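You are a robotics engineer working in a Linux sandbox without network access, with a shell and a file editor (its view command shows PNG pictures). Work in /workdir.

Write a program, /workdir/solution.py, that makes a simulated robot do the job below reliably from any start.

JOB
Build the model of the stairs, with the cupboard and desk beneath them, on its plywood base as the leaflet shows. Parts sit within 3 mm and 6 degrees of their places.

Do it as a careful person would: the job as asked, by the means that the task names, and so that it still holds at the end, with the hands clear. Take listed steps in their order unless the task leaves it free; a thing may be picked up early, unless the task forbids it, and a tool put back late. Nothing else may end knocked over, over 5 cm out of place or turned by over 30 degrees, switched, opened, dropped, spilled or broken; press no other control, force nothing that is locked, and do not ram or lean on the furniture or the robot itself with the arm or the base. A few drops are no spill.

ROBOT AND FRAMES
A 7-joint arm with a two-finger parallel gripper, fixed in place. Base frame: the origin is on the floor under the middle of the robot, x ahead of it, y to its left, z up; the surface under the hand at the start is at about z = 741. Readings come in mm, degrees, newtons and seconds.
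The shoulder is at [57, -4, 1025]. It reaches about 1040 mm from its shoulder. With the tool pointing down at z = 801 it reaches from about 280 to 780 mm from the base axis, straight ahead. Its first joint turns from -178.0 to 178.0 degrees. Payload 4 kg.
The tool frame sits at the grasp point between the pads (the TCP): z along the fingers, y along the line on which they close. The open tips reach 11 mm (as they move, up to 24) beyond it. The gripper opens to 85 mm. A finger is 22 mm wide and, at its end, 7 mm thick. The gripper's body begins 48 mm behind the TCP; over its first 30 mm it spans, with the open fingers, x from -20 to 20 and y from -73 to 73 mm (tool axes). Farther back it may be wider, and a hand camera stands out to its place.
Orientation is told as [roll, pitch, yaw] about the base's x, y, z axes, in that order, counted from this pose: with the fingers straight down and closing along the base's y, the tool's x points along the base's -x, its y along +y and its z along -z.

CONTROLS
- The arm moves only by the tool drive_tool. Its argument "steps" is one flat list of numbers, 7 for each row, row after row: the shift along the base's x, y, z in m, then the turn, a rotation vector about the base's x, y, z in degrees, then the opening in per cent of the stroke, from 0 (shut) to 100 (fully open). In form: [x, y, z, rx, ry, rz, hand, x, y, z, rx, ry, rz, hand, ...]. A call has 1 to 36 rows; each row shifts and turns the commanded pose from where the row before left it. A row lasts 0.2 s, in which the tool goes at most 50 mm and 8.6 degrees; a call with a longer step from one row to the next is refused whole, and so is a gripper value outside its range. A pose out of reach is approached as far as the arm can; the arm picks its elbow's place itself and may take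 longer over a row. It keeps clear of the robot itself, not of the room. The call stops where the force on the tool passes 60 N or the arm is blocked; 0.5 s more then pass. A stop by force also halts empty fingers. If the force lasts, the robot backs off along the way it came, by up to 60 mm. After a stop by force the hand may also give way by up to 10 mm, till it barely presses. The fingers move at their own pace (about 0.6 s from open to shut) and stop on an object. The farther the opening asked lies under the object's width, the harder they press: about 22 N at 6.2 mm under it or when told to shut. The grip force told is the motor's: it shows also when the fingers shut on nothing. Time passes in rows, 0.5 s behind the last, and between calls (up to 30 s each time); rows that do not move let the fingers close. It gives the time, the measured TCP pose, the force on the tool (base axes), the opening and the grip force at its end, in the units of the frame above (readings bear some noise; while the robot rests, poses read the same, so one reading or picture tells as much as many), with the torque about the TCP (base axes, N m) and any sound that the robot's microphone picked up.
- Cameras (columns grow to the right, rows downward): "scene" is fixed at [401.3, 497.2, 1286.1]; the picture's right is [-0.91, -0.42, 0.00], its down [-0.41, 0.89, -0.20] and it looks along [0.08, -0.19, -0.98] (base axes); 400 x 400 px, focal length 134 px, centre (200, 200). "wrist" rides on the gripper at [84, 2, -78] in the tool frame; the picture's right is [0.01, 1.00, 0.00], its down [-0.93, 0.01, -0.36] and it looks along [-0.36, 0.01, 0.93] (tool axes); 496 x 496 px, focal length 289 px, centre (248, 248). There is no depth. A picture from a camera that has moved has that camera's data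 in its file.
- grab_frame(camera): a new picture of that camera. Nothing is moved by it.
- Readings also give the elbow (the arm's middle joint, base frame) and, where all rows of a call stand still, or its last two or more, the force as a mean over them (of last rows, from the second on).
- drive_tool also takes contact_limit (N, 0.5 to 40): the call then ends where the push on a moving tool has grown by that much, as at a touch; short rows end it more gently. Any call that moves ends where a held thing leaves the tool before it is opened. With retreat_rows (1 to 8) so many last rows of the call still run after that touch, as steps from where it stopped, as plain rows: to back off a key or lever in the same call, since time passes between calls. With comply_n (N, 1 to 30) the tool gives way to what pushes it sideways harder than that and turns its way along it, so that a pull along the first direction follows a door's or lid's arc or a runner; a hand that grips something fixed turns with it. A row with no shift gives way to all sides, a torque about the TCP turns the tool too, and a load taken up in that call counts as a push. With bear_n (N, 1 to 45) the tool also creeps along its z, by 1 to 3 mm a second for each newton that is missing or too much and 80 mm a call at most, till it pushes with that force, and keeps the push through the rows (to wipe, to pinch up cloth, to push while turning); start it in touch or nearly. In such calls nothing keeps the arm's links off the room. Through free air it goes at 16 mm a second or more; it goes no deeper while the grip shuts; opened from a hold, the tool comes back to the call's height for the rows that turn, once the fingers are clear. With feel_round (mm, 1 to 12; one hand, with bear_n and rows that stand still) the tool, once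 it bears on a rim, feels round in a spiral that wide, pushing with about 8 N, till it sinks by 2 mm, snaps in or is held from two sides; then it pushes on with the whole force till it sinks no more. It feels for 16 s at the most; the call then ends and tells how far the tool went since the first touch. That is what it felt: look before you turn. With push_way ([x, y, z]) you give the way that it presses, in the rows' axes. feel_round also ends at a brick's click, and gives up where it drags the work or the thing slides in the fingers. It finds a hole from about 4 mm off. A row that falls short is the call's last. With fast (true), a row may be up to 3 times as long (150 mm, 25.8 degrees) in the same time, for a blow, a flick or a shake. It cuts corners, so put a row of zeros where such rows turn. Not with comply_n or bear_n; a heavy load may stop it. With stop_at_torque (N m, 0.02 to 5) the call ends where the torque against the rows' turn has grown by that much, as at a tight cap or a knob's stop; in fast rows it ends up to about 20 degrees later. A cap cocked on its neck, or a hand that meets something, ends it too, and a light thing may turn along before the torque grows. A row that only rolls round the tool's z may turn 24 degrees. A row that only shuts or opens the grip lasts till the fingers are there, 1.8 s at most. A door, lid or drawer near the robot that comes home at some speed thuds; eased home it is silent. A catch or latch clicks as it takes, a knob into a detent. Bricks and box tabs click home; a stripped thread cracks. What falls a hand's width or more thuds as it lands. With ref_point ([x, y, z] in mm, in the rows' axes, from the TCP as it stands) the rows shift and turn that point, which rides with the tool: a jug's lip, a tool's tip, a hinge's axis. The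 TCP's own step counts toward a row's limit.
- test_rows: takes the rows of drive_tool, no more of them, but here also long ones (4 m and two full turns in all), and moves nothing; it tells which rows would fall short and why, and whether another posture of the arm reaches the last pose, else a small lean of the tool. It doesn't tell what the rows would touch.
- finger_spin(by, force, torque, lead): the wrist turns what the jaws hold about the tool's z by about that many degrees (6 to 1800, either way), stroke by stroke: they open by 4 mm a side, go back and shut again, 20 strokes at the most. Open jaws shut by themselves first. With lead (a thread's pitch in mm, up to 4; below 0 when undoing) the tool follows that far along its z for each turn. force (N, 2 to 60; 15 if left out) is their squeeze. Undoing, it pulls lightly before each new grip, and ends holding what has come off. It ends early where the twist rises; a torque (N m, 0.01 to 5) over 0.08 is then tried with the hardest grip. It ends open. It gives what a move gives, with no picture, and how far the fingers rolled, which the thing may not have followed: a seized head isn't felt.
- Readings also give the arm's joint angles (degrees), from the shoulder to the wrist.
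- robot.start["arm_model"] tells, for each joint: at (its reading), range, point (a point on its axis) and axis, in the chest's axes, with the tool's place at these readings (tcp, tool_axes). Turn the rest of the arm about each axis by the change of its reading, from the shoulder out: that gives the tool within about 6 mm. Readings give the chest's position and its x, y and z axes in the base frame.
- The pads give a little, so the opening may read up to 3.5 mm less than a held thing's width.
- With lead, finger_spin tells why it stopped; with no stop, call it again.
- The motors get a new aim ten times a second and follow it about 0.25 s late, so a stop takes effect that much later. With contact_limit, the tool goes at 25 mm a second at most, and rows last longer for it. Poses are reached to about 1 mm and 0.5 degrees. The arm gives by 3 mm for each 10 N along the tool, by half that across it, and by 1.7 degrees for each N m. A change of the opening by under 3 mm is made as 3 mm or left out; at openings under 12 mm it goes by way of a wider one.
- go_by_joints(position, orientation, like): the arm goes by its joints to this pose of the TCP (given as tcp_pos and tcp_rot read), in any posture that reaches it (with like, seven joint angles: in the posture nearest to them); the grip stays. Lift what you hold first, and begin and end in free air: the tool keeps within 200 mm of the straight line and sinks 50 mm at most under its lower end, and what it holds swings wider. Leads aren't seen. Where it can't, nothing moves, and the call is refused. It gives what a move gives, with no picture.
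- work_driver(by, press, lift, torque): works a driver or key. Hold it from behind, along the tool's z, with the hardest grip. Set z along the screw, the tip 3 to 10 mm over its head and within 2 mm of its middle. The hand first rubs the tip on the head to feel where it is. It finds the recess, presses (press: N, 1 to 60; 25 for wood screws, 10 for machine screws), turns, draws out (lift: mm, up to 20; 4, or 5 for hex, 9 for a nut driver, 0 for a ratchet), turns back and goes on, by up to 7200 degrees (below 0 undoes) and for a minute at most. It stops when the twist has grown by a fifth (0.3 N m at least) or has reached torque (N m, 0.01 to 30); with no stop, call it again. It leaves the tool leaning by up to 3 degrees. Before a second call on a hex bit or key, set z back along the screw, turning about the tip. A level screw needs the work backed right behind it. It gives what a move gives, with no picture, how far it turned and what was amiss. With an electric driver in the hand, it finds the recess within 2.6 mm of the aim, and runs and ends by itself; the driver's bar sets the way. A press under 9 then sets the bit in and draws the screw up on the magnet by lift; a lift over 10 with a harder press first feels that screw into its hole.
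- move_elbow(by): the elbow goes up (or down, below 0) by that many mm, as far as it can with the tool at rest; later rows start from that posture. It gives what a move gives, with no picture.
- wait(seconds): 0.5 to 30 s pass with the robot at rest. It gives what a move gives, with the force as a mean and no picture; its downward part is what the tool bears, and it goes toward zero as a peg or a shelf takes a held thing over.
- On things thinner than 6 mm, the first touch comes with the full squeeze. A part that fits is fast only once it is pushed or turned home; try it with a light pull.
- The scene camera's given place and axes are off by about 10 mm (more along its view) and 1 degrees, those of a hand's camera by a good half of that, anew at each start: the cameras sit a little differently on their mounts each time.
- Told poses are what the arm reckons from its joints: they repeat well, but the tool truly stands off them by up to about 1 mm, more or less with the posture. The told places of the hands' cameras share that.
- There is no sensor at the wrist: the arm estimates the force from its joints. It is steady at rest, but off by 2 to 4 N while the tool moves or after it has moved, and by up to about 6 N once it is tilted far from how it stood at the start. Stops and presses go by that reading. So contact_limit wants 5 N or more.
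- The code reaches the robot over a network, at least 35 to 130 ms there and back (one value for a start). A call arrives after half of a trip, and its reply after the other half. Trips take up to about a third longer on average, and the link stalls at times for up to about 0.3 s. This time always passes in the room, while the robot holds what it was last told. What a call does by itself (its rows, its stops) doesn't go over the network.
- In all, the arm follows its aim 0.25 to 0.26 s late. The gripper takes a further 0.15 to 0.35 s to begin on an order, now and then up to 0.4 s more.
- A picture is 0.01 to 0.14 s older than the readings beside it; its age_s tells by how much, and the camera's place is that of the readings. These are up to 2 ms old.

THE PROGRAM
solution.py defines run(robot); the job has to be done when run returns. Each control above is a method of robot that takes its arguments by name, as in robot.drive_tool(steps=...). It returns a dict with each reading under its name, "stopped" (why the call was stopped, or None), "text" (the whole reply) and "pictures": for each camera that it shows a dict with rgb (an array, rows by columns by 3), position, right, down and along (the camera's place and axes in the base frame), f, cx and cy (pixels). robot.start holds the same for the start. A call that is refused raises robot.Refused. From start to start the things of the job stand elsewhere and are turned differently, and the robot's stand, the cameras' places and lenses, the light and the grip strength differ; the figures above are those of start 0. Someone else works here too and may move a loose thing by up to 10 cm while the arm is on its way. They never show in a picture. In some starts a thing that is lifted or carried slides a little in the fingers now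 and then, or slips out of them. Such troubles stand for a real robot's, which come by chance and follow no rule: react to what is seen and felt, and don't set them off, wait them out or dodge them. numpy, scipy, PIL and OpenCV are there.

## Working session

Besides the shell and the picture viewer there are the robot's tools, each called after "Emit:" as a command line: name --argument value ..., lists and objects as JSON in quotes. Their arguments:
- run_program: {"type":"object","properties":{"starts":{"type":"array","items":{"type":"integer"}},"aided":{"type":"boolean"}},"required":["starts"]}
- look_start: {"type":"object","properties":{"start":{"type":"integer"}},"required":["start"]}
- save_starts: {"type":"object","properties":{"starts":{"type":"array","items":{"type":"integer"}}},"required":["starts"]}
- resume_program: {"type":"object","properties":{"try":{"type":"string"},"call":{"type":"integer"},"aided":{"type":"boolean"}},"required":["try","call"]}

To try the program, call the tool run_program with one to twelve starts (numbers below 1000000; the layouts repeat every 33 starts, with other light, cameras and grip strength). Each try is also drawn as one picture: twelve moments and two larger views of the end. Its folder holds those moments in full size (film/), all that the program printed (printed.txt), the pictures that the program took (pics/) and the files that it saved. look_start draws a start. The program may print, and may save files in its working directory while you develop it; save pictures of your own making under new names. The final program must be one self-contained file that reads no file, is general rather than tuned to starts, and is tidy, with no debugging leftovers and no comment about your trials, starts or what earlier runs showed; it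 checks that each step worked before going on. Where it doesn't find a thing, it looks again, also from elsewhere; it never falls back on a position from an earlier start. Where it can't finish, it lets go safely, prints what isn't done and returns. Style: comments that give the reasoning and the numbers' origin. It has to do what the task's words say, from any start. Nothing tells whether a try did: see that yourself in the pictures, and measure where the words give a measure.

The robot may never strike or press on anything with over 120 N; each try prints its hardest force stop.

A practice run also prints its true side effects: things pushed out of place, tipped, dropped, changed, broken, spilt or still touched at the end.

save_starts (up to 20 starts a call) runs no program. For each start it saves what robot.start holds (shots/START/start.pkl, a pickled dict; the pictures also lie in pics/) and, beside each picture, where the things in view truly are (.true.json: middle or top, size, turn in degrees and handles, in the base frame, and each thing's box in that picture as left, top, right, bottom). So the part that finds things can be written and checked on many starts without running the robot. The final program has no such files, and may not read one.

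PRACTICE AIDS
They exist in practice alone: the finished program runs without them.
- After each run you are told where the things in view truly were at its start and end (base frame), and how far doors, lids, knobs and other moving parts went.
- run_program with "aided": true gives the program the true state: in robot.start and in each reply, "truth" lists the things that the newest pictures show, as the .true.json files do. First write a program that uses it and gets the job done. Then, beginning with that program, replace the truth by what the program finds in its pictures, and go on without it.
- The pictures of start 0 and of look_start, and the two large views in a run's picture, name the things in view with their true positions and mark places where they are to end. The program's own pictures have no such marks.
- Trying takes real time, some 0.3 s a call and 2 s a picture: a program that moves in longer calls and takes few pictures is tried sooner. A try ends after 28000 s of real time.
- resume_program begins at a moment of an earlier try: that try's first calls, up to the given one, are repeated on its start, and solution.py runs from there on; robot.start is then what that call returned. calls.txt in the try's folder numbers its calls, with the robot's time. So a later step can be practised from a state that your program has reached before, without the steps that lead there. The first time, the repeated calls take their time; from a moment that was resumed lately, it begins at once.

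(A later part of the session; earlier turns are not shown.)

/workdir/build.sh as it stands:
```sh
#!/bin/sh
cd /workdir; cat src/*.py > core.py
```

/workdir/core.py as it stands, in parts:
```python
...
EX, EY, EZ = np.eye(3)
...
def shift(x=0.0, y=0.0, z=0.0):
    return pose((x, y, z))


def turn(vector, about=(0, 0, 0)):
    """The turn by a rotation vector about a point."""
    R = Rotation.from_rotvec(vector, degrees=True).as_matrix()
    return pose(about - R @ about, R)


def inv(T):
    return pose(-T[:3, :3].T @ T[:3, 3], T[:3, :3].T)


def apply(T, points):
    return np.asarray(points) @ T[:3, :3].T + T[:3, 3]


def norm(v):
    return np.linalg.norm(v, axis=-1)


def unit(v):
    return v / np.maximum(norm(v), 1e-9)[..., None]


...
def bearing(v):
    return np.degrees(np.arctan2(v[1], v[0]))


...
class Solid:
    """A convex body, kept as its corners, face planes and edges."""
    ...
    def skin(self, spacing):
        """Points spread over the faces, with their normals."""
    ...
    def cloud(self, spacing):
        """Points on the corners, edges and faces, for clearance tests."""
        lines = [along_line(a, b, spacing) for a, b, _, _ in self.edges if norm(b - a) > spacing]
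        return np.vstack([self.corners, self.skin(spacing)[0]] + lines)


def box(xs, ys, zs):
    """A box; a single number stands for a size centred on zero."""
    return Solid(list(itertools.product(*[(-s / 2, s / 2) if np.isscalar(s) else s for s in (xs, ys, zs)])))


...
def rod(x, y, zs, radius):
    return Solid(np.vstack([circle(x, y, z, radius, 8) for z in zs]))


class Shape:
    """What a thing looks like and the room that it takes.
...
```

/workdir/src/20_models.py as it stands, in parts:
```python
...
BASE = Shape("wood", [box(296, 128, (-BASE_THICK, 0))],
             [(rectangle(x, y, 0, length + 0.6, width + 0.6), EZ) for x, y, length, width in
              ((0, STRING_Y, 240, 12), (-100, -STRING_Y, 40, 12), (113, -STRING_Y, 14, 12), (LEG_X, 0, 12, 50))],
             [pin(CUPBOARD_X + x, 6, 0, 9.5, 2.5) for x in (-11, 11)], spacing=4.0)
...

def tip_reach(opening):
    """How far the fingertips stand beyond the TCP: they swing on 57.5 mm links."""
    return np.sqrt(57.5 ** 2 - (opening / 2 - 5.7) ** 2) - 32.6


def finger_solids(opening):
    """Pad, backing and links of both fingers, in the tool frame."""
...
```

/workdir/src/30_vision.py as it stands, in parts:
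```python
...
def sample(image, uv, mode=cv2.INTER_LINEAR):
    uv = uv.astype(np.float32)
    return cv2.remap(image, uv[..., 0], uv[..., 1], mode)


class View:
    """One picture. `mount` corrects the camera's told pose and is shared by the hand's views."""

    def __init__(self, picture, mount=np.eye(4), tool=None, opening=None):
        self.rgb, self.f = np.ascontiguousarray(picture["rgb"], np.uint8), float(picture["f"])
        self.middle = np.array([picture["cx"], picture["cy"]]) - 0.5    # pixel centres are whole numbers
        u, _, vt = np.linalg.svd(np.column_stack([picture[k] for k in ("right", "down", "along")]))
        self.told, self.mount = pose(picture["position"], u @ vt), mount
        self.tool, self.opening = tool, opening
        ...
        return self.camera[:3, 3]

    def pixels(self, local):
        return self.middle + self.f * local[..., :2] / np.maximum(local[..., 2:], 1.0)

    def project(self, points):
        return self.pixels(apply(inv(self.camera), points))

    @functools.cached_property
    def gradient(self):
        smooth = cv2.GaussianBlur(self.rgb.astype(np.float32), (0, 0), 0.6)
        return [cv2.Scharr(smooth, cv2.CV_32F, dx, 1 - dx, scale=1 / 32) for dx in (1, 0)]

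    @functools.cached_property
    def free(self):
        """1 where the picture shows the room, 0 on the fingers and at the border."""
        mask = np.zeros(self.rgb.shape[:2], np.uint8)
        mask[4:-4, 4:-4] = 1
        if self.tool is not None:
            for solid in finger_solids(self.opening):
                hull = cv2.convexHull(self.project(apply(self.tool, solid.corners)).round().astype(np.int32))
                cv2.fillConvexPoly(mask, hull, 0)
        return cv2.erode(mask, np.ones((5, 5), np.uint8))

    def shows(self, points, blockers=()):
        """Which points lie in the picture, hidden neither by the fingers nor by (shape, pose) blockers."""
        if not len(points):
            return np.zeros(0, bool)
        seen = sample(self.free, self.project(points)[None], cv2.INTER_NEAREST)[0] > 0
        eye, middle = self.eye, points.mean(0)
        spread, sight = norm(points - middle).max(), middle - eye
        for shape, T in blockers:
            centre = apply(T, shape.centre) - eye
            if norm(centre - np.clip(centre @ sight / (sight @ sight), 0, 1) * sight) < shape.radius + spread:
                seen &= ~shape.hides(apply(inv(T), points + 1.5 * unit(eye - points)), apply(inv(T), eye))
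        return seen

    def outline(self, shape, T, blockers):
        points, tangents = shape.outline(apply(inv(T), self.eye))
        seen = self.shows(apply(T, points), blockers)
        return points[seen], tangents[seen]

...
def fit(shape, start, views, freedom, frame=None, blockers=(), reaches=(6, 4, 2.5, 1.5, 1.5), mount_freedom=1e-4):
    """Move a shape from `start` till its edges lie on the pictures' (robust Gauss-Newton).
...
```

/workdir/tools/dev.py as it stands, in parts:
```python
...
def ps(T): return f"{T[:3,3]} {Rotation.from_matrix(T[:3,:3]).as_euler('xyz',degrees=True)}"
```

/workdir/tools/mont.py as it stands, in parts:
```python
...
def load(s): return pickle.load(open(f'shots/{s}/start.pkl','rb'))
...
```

View /workdir/v/a.png

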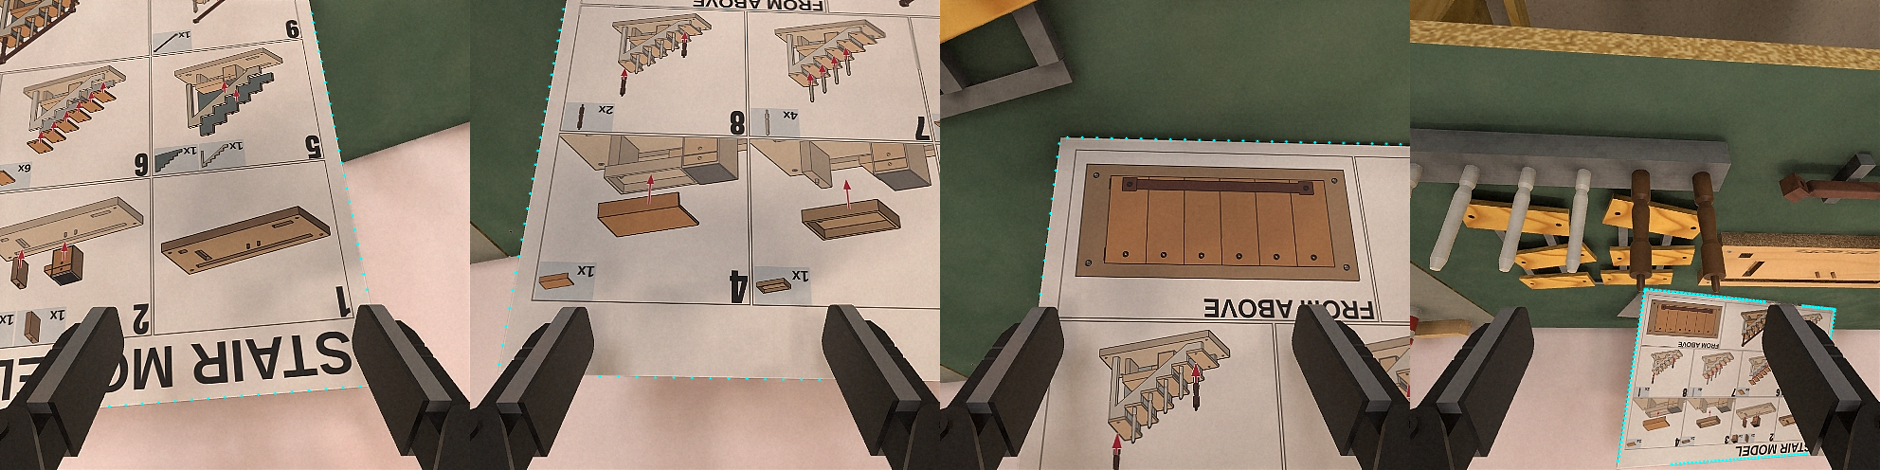

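```bash
cd /workdir; python3 - <<'E'
s=open('src/30_vision.py').read()
a=s.index('    def shows(')
s=s[:a]+'''    @functools.cached_property
    def colours(self):
        """How well each pixel fits each of the kit's COLOURS, 0 to 255.

        Light and cast vary, so colours are taken as log ratios against the green mat's in the same picture.
        """
        r, g, b = np.log(cv2.GaussianBlur(self.rgb.astype(np.float32), (0, 0), 0.8) + 4).transpose(2, 0, 1)
        tone = np.stack([r - g, b - g, g], -1)
        pixels = cv2.blur(tone, (5, 5))[::3, ::3][(self.free[::3, ::3] > 0) & (g[::3, ::3] > np.log(35))]
        green = pixels[:, 0] + 0.3 * pixels[:, 1]
        mat = np.median(pixels[green <= np.percentile(green, 8)], 0)
        for _ in range(3):
            off = norm(pixels[:, :2] - mat[:2])
            mat = np.median(pixels[off <= max(0.05, off.min())], 0)
        red, blue, light = (tone - mat).transpose(2, 0, 1)
        warm = red - 0.25 * blue
        wood = ramp(warm, 0.15, 0.3) * ramp(light, -1.2, -0.7)
        brown = ramp(red, 0.2, 0.38) * ramp(light, 0.55, 0.25)
        white = ramp(light, 0.05, 0.4) * ramp(warm, 0.42, 0.28) * ramp(red, 0.02, 0.08)
        slate = np.maximum(ramp(blue, 0.04, 0.12) * ramp(light, 0.8, 0.5), wood)     # its cut edges are bare wood
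        return (255 * np.stack([wood, brown, white, slate], -1)).astype(np.uint8)

'''+s[a:]
s=s.replace('''class View:''','''def ramp(x, zero, one):
    return np.clip((x - zero) / (one - zero), 0, 1)


COLOURS = ("wood", "brown", "white", "blue")


class View:''')
open('src/30_vision.py','w').write(s)
s=open('src/20_models.py').read()
s=s.replace('''

def tip_reach''','''
LEAFLET = Shape("white", [Solid([(x, y, z) for x in (-210, 210)
                                 for y, z in ((0, 5.4), (150, 265.2), (151, 264.6), (1, 4.8))])], spacing=10.0)


def tip_reach''').replace("2.9))\n\nLEAFLET","2.9))\nLEAFLET")
s+='''# Palm, wrist, the two camera housings and the cable box, in the tool frame.
HAND_BODY = np.vstack([solid.cloud(15) for solid in (
    box(60, 80, (-80, -62)), rod(0, 0, (-140, -78), 44), rod(0, 0, (-350, -140), 50),
    box((40, 108), 44, (-125, -68)), box((40, 100), 100, (-180, -120)), box((-74, -40), 46, (-155, -95)))])


@functools.lru_cache(maxsize=None)
def finger_cloud(opening):
    return np.vstack([solid.cloud(6 if k < 4 else 12) for k, solid in enumerate(finger_solids(opening))])


'''
open('src/20_models.py','w').write(s)
E
cat > src/40_search.py <<'E'
# ----------------------------------------------------------------------------
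# Finding: the pictures are laid on level planes. A thing's edges and colours
# agree between the views on the planes at their own heights.
# ----------------------------------------------------------------------------

class Survey:
    """A patch of the table (ranges of x and y in `frame`) as several views show it."""

    CELL, LEVEL_STEP = 2.0, 3.0

    def __init__(self, views, frame, xs, ys):
        self.views, self.frame, self.levels = views, frame, {}
        self.x, self.y = np.meshgrid(np.arange(*xs, self.CELL), np.arange(*ys, self.CELL))

    def level(self, k):
        """Edge direction (as cosine and sine of twice its angle) and the COLOURS on plane number k."""
        if k not in self.levels:
            points = apply(self.frame, np.stack([self.x, self.y, np.full_like(self.x, k * self.LEVEL_STEP)], -1))
            total, count = np.zeros((6,) + self.x.shape, np.float32), np.full(self.x.shape, 0.05, np.float32)
            for view in self.views:
                uv = view.project(points)
                weight = sample(view.free, uv, cv2.INTER_NEAREST) * unit(view.eye - points)[..., 2].clip(0) ** 4
                flat = cv2.GaussianBlur(sample(view.rgb, uv).astype(np.float32), (0, 0), 0.7)
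                gx, gy = (cv2.Sobel(flat, cv2.CV_32F, dx, 1 - dx, scale=1 / 8) for dx in (1, 0))
                xx, yy, xy = ((a * b) @ np.ones(3, np.float32) for a, b in ((gx, gx), (gy, gy), (gx, gy)))
                total[:2] += weight * np.array([yy - xx, -2 * xy]) / (xx + yy + 12.0 ** 2)
                total[2:] += weight * sample(view.colours, uv).transpose(2, 0, 1) / 255
                count += weight
            self.levels[k] = total / count
        return self.levels[k]

    def add_shifted(self, score, layer, weight, point):
        dx, dy = np.round(point[:2] / self.CELL).astype(int)
        h, w = score.shape
        if abs(dx) < w and abs(dy) < h:
            score[max(-dy, 0):h - max(dy, 0), max(-dx, 0):w - max(dx, 0)] += \
                np.float32(weight) * layer[max(dy, 0):h + min(dy, 0), max(dx, 0):w + min(dx, 0)]

    def candidates(self, shape, rest, span, keep):
        """The likeliest poses of a shape that lies as in `rest`, turned by up to `span` about the vertical."""
        points, tangents = shape.outline(apply(inv(rest), 1e4 * EZ))
        points, tangents = apply(rest, points), tangents @ rest[:3, :3].T
        level = np.round(points[:, 2] / self.LEVEL_STEP).astype(int)
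        flat = abs(tangents[:, 2]) < 0.5
        levels = [k for k, _ in collections.Counter(level[flat]).most_common(6)]
        chosen = np.flatnonzero(flat & np.isin(level, levels))
        chosen = chosen[np.linspace(0, len(chosen) - 1, min(len(chosen), 48)).astype(int)]
        faces = apply(rest, shape.skin)[(shape.skin_normals @ rest[2, :3] > 0.4) | (not shape.flat_sided)]
        face_level = np.round(faces[:, 2] / self.LEVEL_STEP).astype(int)
        tinted = np.flatnonzero(np.isin(face_level, levels) | (not shape.flat_sided))
        tinted = tinted[np.linspace(0, len(tinted) - 1, min(len(tinted), 16)).astype(int)]

        best, best_yaw = np.full(self.x.shape, -9, np.float32), np.zeros(self.x.shape)
        step = np.clip(np.degrees(1.5 * self.CELL / norm(points[:, :2]).max()), 1.5, 6)
        for yaw in np.arange(-span / 2, span / 2 + 1e-6, step):
            R, score = turn(yaw * EZ), np.zeros_like(best)
            for i in chosen:
                twice = 2 * np.radians(bearing(tangents[i]) + yaw)
                for layer, share in zip(self.level(level[i]), (np.cos(twice), np.sin(twice))):
                    self.add_shifted(score, layer, share / len(chosen), apply(R, points[i]))
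            for i in tinted:
                layer = self.level(face_level[i])[2 + COLOURS.index(shape.colour)]
                self.add_shifted(score, layer, 0.5 / len(tinted), apply(R, faces[i]))
            best_yaw[score > best] = yaw
            best = np.maximum(best, score)
        peaks = np.flatnonzero(best == cv2.dilate(best, np.ones((9, 9), np.uint8)))
        return [self.frame @ shift(self.x.flat[i], self.y.flat[i]) @ turn(best_yaw.flat[i] * EZ) @ rest
                for i in peaks[np.argsort(-best.flat[peaks])[:keep]]]


def colour_match(shape, T, views, blockers=()):
    """The share of a shape's visible faces that shows its colour."""
    total, count = 0.0, 1.0
    for view in views:
        eye = apply(inv(T), view.eye)
        facing = (unit(eye - shape.skin) * shape.skin_normals).sum(1)
        points, facing = apply(T, shape.skin[facing > 0.2]), facing[facing > 0.2]
        if len(points):
            weight = facing * view.shows(points, blockers)
            total += weight @ sample(view.colours, view.project(points)[None])[0, :, COLOURS.index(shape.colour)] / 255
            count += weight.sum()
    return total / count


E
./build.sh; cat > tools/t1.py <<'E'
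from dev import *
ims=[]
for s in range(20):
    d=pickle.load(open(f'shots/{s}/start.pkl','rb'));t=json.load(open(f'shots/{s}/pics/000_scene.true.json'))['things']
    v=View(d['pictures']['scene']);t0=time.time()
    S=Survey([v],shift(z=741),(50,800),(-450,750))
    R=[]
    for T in S.candidates(BASE,shift(z=18),360,5):
        r=max((fit(BASE,T@turn(a*EZ),[v],[9,9,10,1,1,3],reaches=(3,2,1.5,1.5)) for a in(0,180)),key=lambda r:r.support);R.append((r.support*colour_match(BASE,r.pose,[v]),r.pose))
    R.sort(key=lambda r:-r[0]);B=R[0][1]
    yaw=[x for x in t if x['name']=='baluster'][0]['yaw']
    print(s,np.array([r[0] for r in R]),ps(B),yaw,round(time.time()-t0,1),' '.join(str(apply(inv(B),x['centre'])[:2].round().astype(int)) for x in t[:7]))
E
python3 tools/t1.py
```

```text
0 [0.58 0.37 0.36 0.34 0.33] [482.59 248.26 762.13] [ -0.02  -0.13 -77.44] -77.0 2.6 [-271  197] [-200 -203] [-416  -56] [-409 -198] [-199  -23] [-286  -30] [221 -92]
1 [0.75 0.54 0.5  0.49 0.38] [ 527.23 -117.65  755.53] [ -0.37  -0.49 -93.16] -94.0 2.6 [-313  254] [-143  -94] [-377  -89] [-316  114] [-258   -9] [-203  -10] [ 235 -105]
2 [0.9  0.57 0.54 0.47 0.39] [300.65 537.46 752.44] [ -0.17   0.55 -36.39] -36.0 2.5 [-283  161] [-183 -174] [-427  -21] [-343 -173] [-220  -16] [-260  -33] [222 -95]
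3 [0.88 0.5  0.49 0.43 0.41] [414.   427.75 763.49] [ -0.14   0.15 -49.1 ] -50.0 2.5 [-80  99] [-185 -152] [-423  -20] [-310  200] [-281  -26] [-213   -7] [212 -87]
4 [0.73 0.73 0.47 0.47 0.43] [583.87  67.   767.46] [  1.24  -0.93 -87.56] -88.0 2.5 [-395  224] [-203 -221] [-370   51] [-389 -201] [-226  -35] [-281  -35] [ 157 -116]
5 [0.82 0.44 0.44 0.39 0.38] [362.61 428.07 755.08] [ -0.05   0.94 -37.58] -37.0 2.5 [-340  121] [-202 -207] [-358   -3] [-361 -164] [-211  -19] [-290  -32] [236 -88]
6 [0.79 0.46 0.39 0.31 0.3 ] [487.76 458.52 755.12] [  0.14   0.28 -42.64] -42.0 2.5 [-273 -208] [-193 -210] [-410  -64] [-383 -182] [-279  -35] [-225  -33] [ 229 -109]
7 [0.87 0.51 0.5  0.38 0.38] [286.54 495.91 757.58] [ -1.     0.19 -43.46] -44.0 2.5 [-298  208] [-188 -174] [-369   21] [-412 -117] [-213   -8] [-276  -26] [ 211 -115]
8 [0.72 0.55 0.5  0.22 0.21] [600.44 191.56 756.68] [  0.42   0.62 -77.25] -76.0 2.5 [-262 -192] [-170 -102] [-400   -2] [-443 -145] [-264  -16] [-210  -15] [242 -92]
9 [0.83 0.83 0.47 0.47 0.41] [446.83 427.96 779.39] [  0.25  -0.35 -44.67] -46.0 2.5 [-338   42] [-222 -212] [-441    6] [-458 -125] [-220  -29] [-286  -30] [ 173 -121]
10 [0.85 0.49 0.47 0.36 0.33] [533.33 347.16 768.8 ] [  0.06  -0.39 -58.04] -58.0 2.5 [-396   43] [-172 -161] [-424  -64] [-359 -214] [-232  -27] [-287  -27] [ 216 -102]
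11 [0.85 0.49 0.45 0.41 0.4 ] [479.05 337.61 754.5 ] [ -0.24   0.77 -56.58] -57.0 2.5 [-347  -12] [-159 -154] [-361 -101] [-343 -183] [-262  -23] [-197  -26] [ 245 -121]
12 [0.72 0.71 0.48 0.47 0.42] [516.79  82.95 748.97] [  0.79  -0.55 -91.06] -92.0 2.5 [-351  127] [-178 -182] [-359 -101] [-486   -6] [-284  -12] [-229  -12] [ 189 -112]
13 [0.69 0.65 0.43 0.4  0.36] [532.95  69.31 764.63] [  0.75  -0.36 -84.67] -85.0 2.5 [-415 -195] [-200 -194] [-355   10] [-474   -8] [-275  -23] [-219  -23] [224 -92]
14 [0.92 0.56 0.54 0.5  0.42] [385.42 444.76 751.81] [ -0.39   0.32 -41.5 ] -43.0 2.4 [-389  146] [-141 -106] [-430   34] [-362 -154] [-216  -20] [-278  -35] [ 229 -108]
15 [0.82 0.48 0.46 0.45 0.41] [431.61 462.67 765.3 ] [ -0.01   0.6  -39.45] -39.0 2.5 [-344  -38] [-164 -179] [-312  159] [-449  115] [-203  -40] [-258  -41] [ 232 -107]
16 [0.8  0.46 0.46 0.45 0.42] [386.86 398.47 763.31] [ -0.34   0.07 -51.93] -53.0 2.4 [-317  236] [-179 -194] [-359   26] [-263 -192] [-214  -10] [-281   -6] [231 -65]
17 [0.89 0.5  0.48 0.47 0.46] [474.21 466.51 772.15] [ -0.2   -0.14 -43.93] -44.0 2.4 [-424  -23] [-172 -193] [-407   86] [-424 -125] [-217  -21] [-264  -39] [ 230 -117]
18 [0.81 0.48 0.4  0.37 0.31] [248.28 495.88 774.94] [ -0.33   0.31 -41.44] -42.0 2.5 [-342  198] [-174 -196] [-366   70] [-353  -50] [-257  -16] [-202  -17] [248 -83]
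19 [0.54 0.31 0.31 0.3  0.29] [514.65 456.14 770.98] [ -0.1    0.17 -46.11] -46.0 2.5 [-423   -4] [-175 -198] [-338   26] [-426 -169] [-280  -51] [-207  -15] [ 189 -123]
```

```bash
cd /workdir && ls && cat build.sh && cat src/10_geometry.py
```

```text
build.sh
core.py
data
pics
runs
shots
solution.py
src
start0
tools
v
#!/bin/sh
cd /workdir; cat src/*.py > core.py
import collections
import functools
import itertools

import cv2
import numpy as np
from scipy.spatial import ConvexHull
from scipy.spatial.transform import Rotation

# ----------------------------------------------------------------------------
# Rigid geometry. A pose is a 4 x 4 matrix; lengths are in mm, angles in degrees.
# ----------------------------------------------------------------------------

EX, EY, EZ = np.eye(3)


def pose(position=(0, 0, 0), axes=np.eye(3)):
    T = np.eye(4)
    T[:3, :3], T[:3, 3] = axes, position
    return T


def shift(x=0.0, y=0.0, z=0.0):
    return pose((x, y, z))


def turn(vector, about=(0, 0, 0)):
    """The turn by a rotation vector about a point."""
    R = Rotation.from_rotvec(vector, degrees=True).as_matrix()
    return pose(about - R @ about, R)


def inv(T):
    return pose(-T[:3, :3].T @ T[:3, 3], T[:3, :3].T)


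def apply(T, points):
    return np.asarray(points) @ T[:3, :3].T + T[:3, 3]


def norm(v):
    return np.linalg.norm(v, axis=-1)


def unit(v):
    return v / np.maximum(norm(v), 1e-9)[..., None]


def wrap(angle):
    return (angle + 180) % 360 - 180


def bearing(v):
    return np.degrees(np.arctan2(v[1], v[0]))


def angle_between(a, b):
    return np.degrees(np.arccos(np.clip(unit(a) @ unit(b), -1, 1)))


def turn_between(A, B):
    """The rotation vector, in the outer frame, that takes A's axes to B's."""
    return Rotation.from_matrix(B[:3, :3] @ A[:3, :3].T).as_rotvec(degrees=True)


def along_line(a, b, spacing):
    """Evenly spread points between a and b, the ends left out."""
    n = max(1, int(round(norm(b - a) / spacing)))
    return a + np.outer((np.arange(n) + 0.5) / n, b - a)


class Solid:
    """A convex body, kept as its corners, face planes and edges."""

    def __init__(self, corners):
        self.corners = np.array(corners, float)
        hull = ConvexHull(self.corners)
        planes, face = np.unique(hull.equations.round(5) + 0.0, axis=0, return_inverse=True)
        self.normals, self.offsets = planes[:, :3], planes[:, 3]
        self.triangles = list(zip(self.corners[hull.simplices], hull.equations[:, :3]))
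        self.edges = []
        for i, neighbours in enumerate(hull.neighbors):
            for k, j in enumerate(neighbours):
                if face[i] < face[j]:
                    a, b = self.corners[np.delete(hull.simplices[i], k)]
                    self.edges.append((a, b, self.normals[face[i]], self.normals[face[j]]))

    def distance(self, points):
        """Signed distance; it errs on the small side beyond edges and corners."""
        return (self.normals @ points.T + self.offsets[:, None]).max(0)

    def hides(self, points, eye):
        """Which of the lines from the points to the eye pass through the body."""
        start = self.normals @ points.T + self.offsets[:, None]
        rate = (self.normals @ eye + self.offsets)[:, None] - start
        cross = -start / np.where(abs(rate) < 1e-9, -1e-9, rate)
        enter = np.where(rate < 1e-9, cross, 0).max(0)
        leave = np.where(rate >= 1e-9, cross, 1).min(0)
        return np.maximum(enter, 0) < np.minimum(leave, 1)

    def skin(self, spacing):
        """Points spread over the faces, with their normals."""
        points, normals = [], []
        for (a, b, c), normal in self.triangles:
            n = int(round(norm(np.cross(b - a, c - a)) / 2 / spacing ** 2))
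            uv = (0.3 + np.outer(np.arange(n), (0.7549, 0.5698))) % 1   # an even (R2) sequence
            uv = np.where(uv.sum(1, keepdims=True) > 1, 1 - uv, uv)
            points.append(a + uv @ [b - a, c - a])
            normals.append(np.tile(normal, (n, 1)))
        return np.vstack(points), np.vstack(normals)

    def cloud(self, spacing):
        """Points on the corners, edges and faces, for clearance tests."""
        lines = [along_line(a, b, spacing) for a, b, _, _ in self.edges if norm(b - a) > spacing]
        return np.vstack([self.corners, self.skin(spacing)[0]] + lines)


def box(xs, ys, zs):
    """A box; a single number stands for a size centred on zero."""
    return Solid(list(itertools.product(*[(-s / 2, s / 2) if np.isscalar(s) else s for s in (xs, ys, zs)])))


def circle(x, y, z, radius, n=12):
    a = np.arange(n) * 2 * np.pi / n
    return np.c_[x + radius * np.cos(a), y + radius * np.sin(a), np.full(n, z)]


def rectangle(x, y, z, length, width):
    return np.array([(x + i * length / 2, y + j * width / 2, z) for i, j in ((-1, -1), (1, -1), (1, 1), (-1, 1))])


def rod(x, y, zs, radius):
    return Solid(np.vstack([circle(x, y, z, radius, 8) for z in zs]))


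class Shape:
    """What a thing looks like and the room that it takes.

    solids  convex pieces whose outer edges show in pictures
    marks   (closed outline, face normal): rims of holes and slots
    turned  (x, y, [(z, radius), ...]): round pieces, which show their silhouette
    """

    def __init__(self, colour, solids=(), marks=(), turned=(), spacing=3.0):
        self.colour, self.turned = colour, turned
        rods = [rod(x, y, (z0, z1), (r0 + r1) / 2) for x, y, profile in turned
                for (z0, r0), (z1, r1) in zip(profile, profile[1:]) if z1 - z0 > 1]
        self.opaque, self.solids = list(solids) or rods, list(solids) + rods
        self.flat_sided = bool(solids)
        self.cloud = np.vstack([s.cloud(8) for s in self.solids])
        self.corners = self.cloud[ConvexHull(self.cloud).vertices]
        self.low, self.high = self.corners.min(0), self.corners.max(0)
        self.centre, self.radius = (self.low + self.high) / 2, norm(self.high - self.low) / 2

        # One row per edge point: place, tangent and the normals of the two faces that meet there.
        rows = [np.zeros((0, 4, 3))]
        for solid in solids:
            for a, b, n1, n2 in solid.edges:
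                p = along_line(a, b, spacing)
                # Where another piece covers one of the faces, there is no edge to see.
                for n, m in ((n1, n2), (n2, n1)):
                    p = p[self.distance(p + 0.1 * n - 0.3 * unit(m - (m @ n) * n)) > 0]
                rows.append(np.stack(np.broadcast_arrays(p, unit(b - a), n1, n2), 1))
        for outline, n in marks:
            for a, b in zip(outline, np.roll(outline, -1, 0)):
                rows.append(np.stack(np.broadcast_arrays(along_line(a, b, spacing), unit(b - a), n, n), 1))
        for x, y, profile in turned:
            for (z0, r0), (z1, r1) in zip(profile, profile[1:]):
                if z0 == z1:
                    out = circle(0, 0, 0, 1, 16)
                    rim = (x, y, z0) + max(r0, r1) * out
                    rows.append(np.stack(np.broadcast_arrays(rim, np.cross(EZ, out), np.sign(r0 - r1) * EZ, out), 1))
        self.edges = np.vstack(rows)

        points, normals = map(np.vstack, zip(*[s.skin(2 * spacing if solids else spacing) for s in self.opaque]))
        outside = self.distance(points + 0.1 * normals) > 0
        self.skin, self.skin_normals = points[outside], normals[outside]

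    def distance(self, points):
        return np.min([s.distance(points) for s in self.solids], 0)

    def hides(self, points, eye):
        return np.any([s.hides(points, eye) for s in self.opaque], 0)

    def outline(self, eye):
        """The edge points that an eye in the shape's frame can see, and their tangents."""
        p, t, n1, n2 = self.edges.transpose(1, 0, 2)
        look = unit(eye - p)
        seen = np.maximum((look * n1).sum(1), (look * n2).sum(1)) > 0.05
        points, tangents = [p[seen]], [t[seen]]
        for x, y, profile in self.turned:
            foot = np.array([x, y, 0.0])
            e = eye - foot
            towards = unit(e * (1, 1, 0))
            for (z0, r0), (z1, r1) in zip(profile, profile[1:]):
                # The eye's rays graze a cone where its normal is square to them.
                cosine = (r0 + (r1 - r0) / max(z1 - z0, 1e-6) * (e[2] - z0)) / max(norm(e[:2]), 1e-6)
                if z1 > z0 and abs(cosine) < 0.9:
                    for side in (-1, 1):
                        out = cosine * towards + side * np.sqrt(1 - cosine ** 2) * np.cross(EZ, towards)
                        a, b = foot + r0 * out + z0 * EZ, foot + r1 * out + z1 * EZ
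                        points.append(along_line(a, b, 2.0))
                        tangents.append(np.tile(unit(b - a), (len(points[-1]), 1)))
        points, tangents = np.vstack(points), np.vstack(tangents)
        look = unit(eye - points)
        if self.flat_sided:
            hidden = self.hides(points + 0.5 * look, eye)
        else:
            ray = points[:, None] + look[:, None] * np.arange(1.0, 100, 1.5)[:, None]
            z, r = np.transpose(self.turned[0][2])
            hidden = (norm(ray[..., :2]) < np.interp(ray[..., 2], z, r, 0, 0) - 0.1).any(1)
        return points[~hidden], tangents[~hidden]
```

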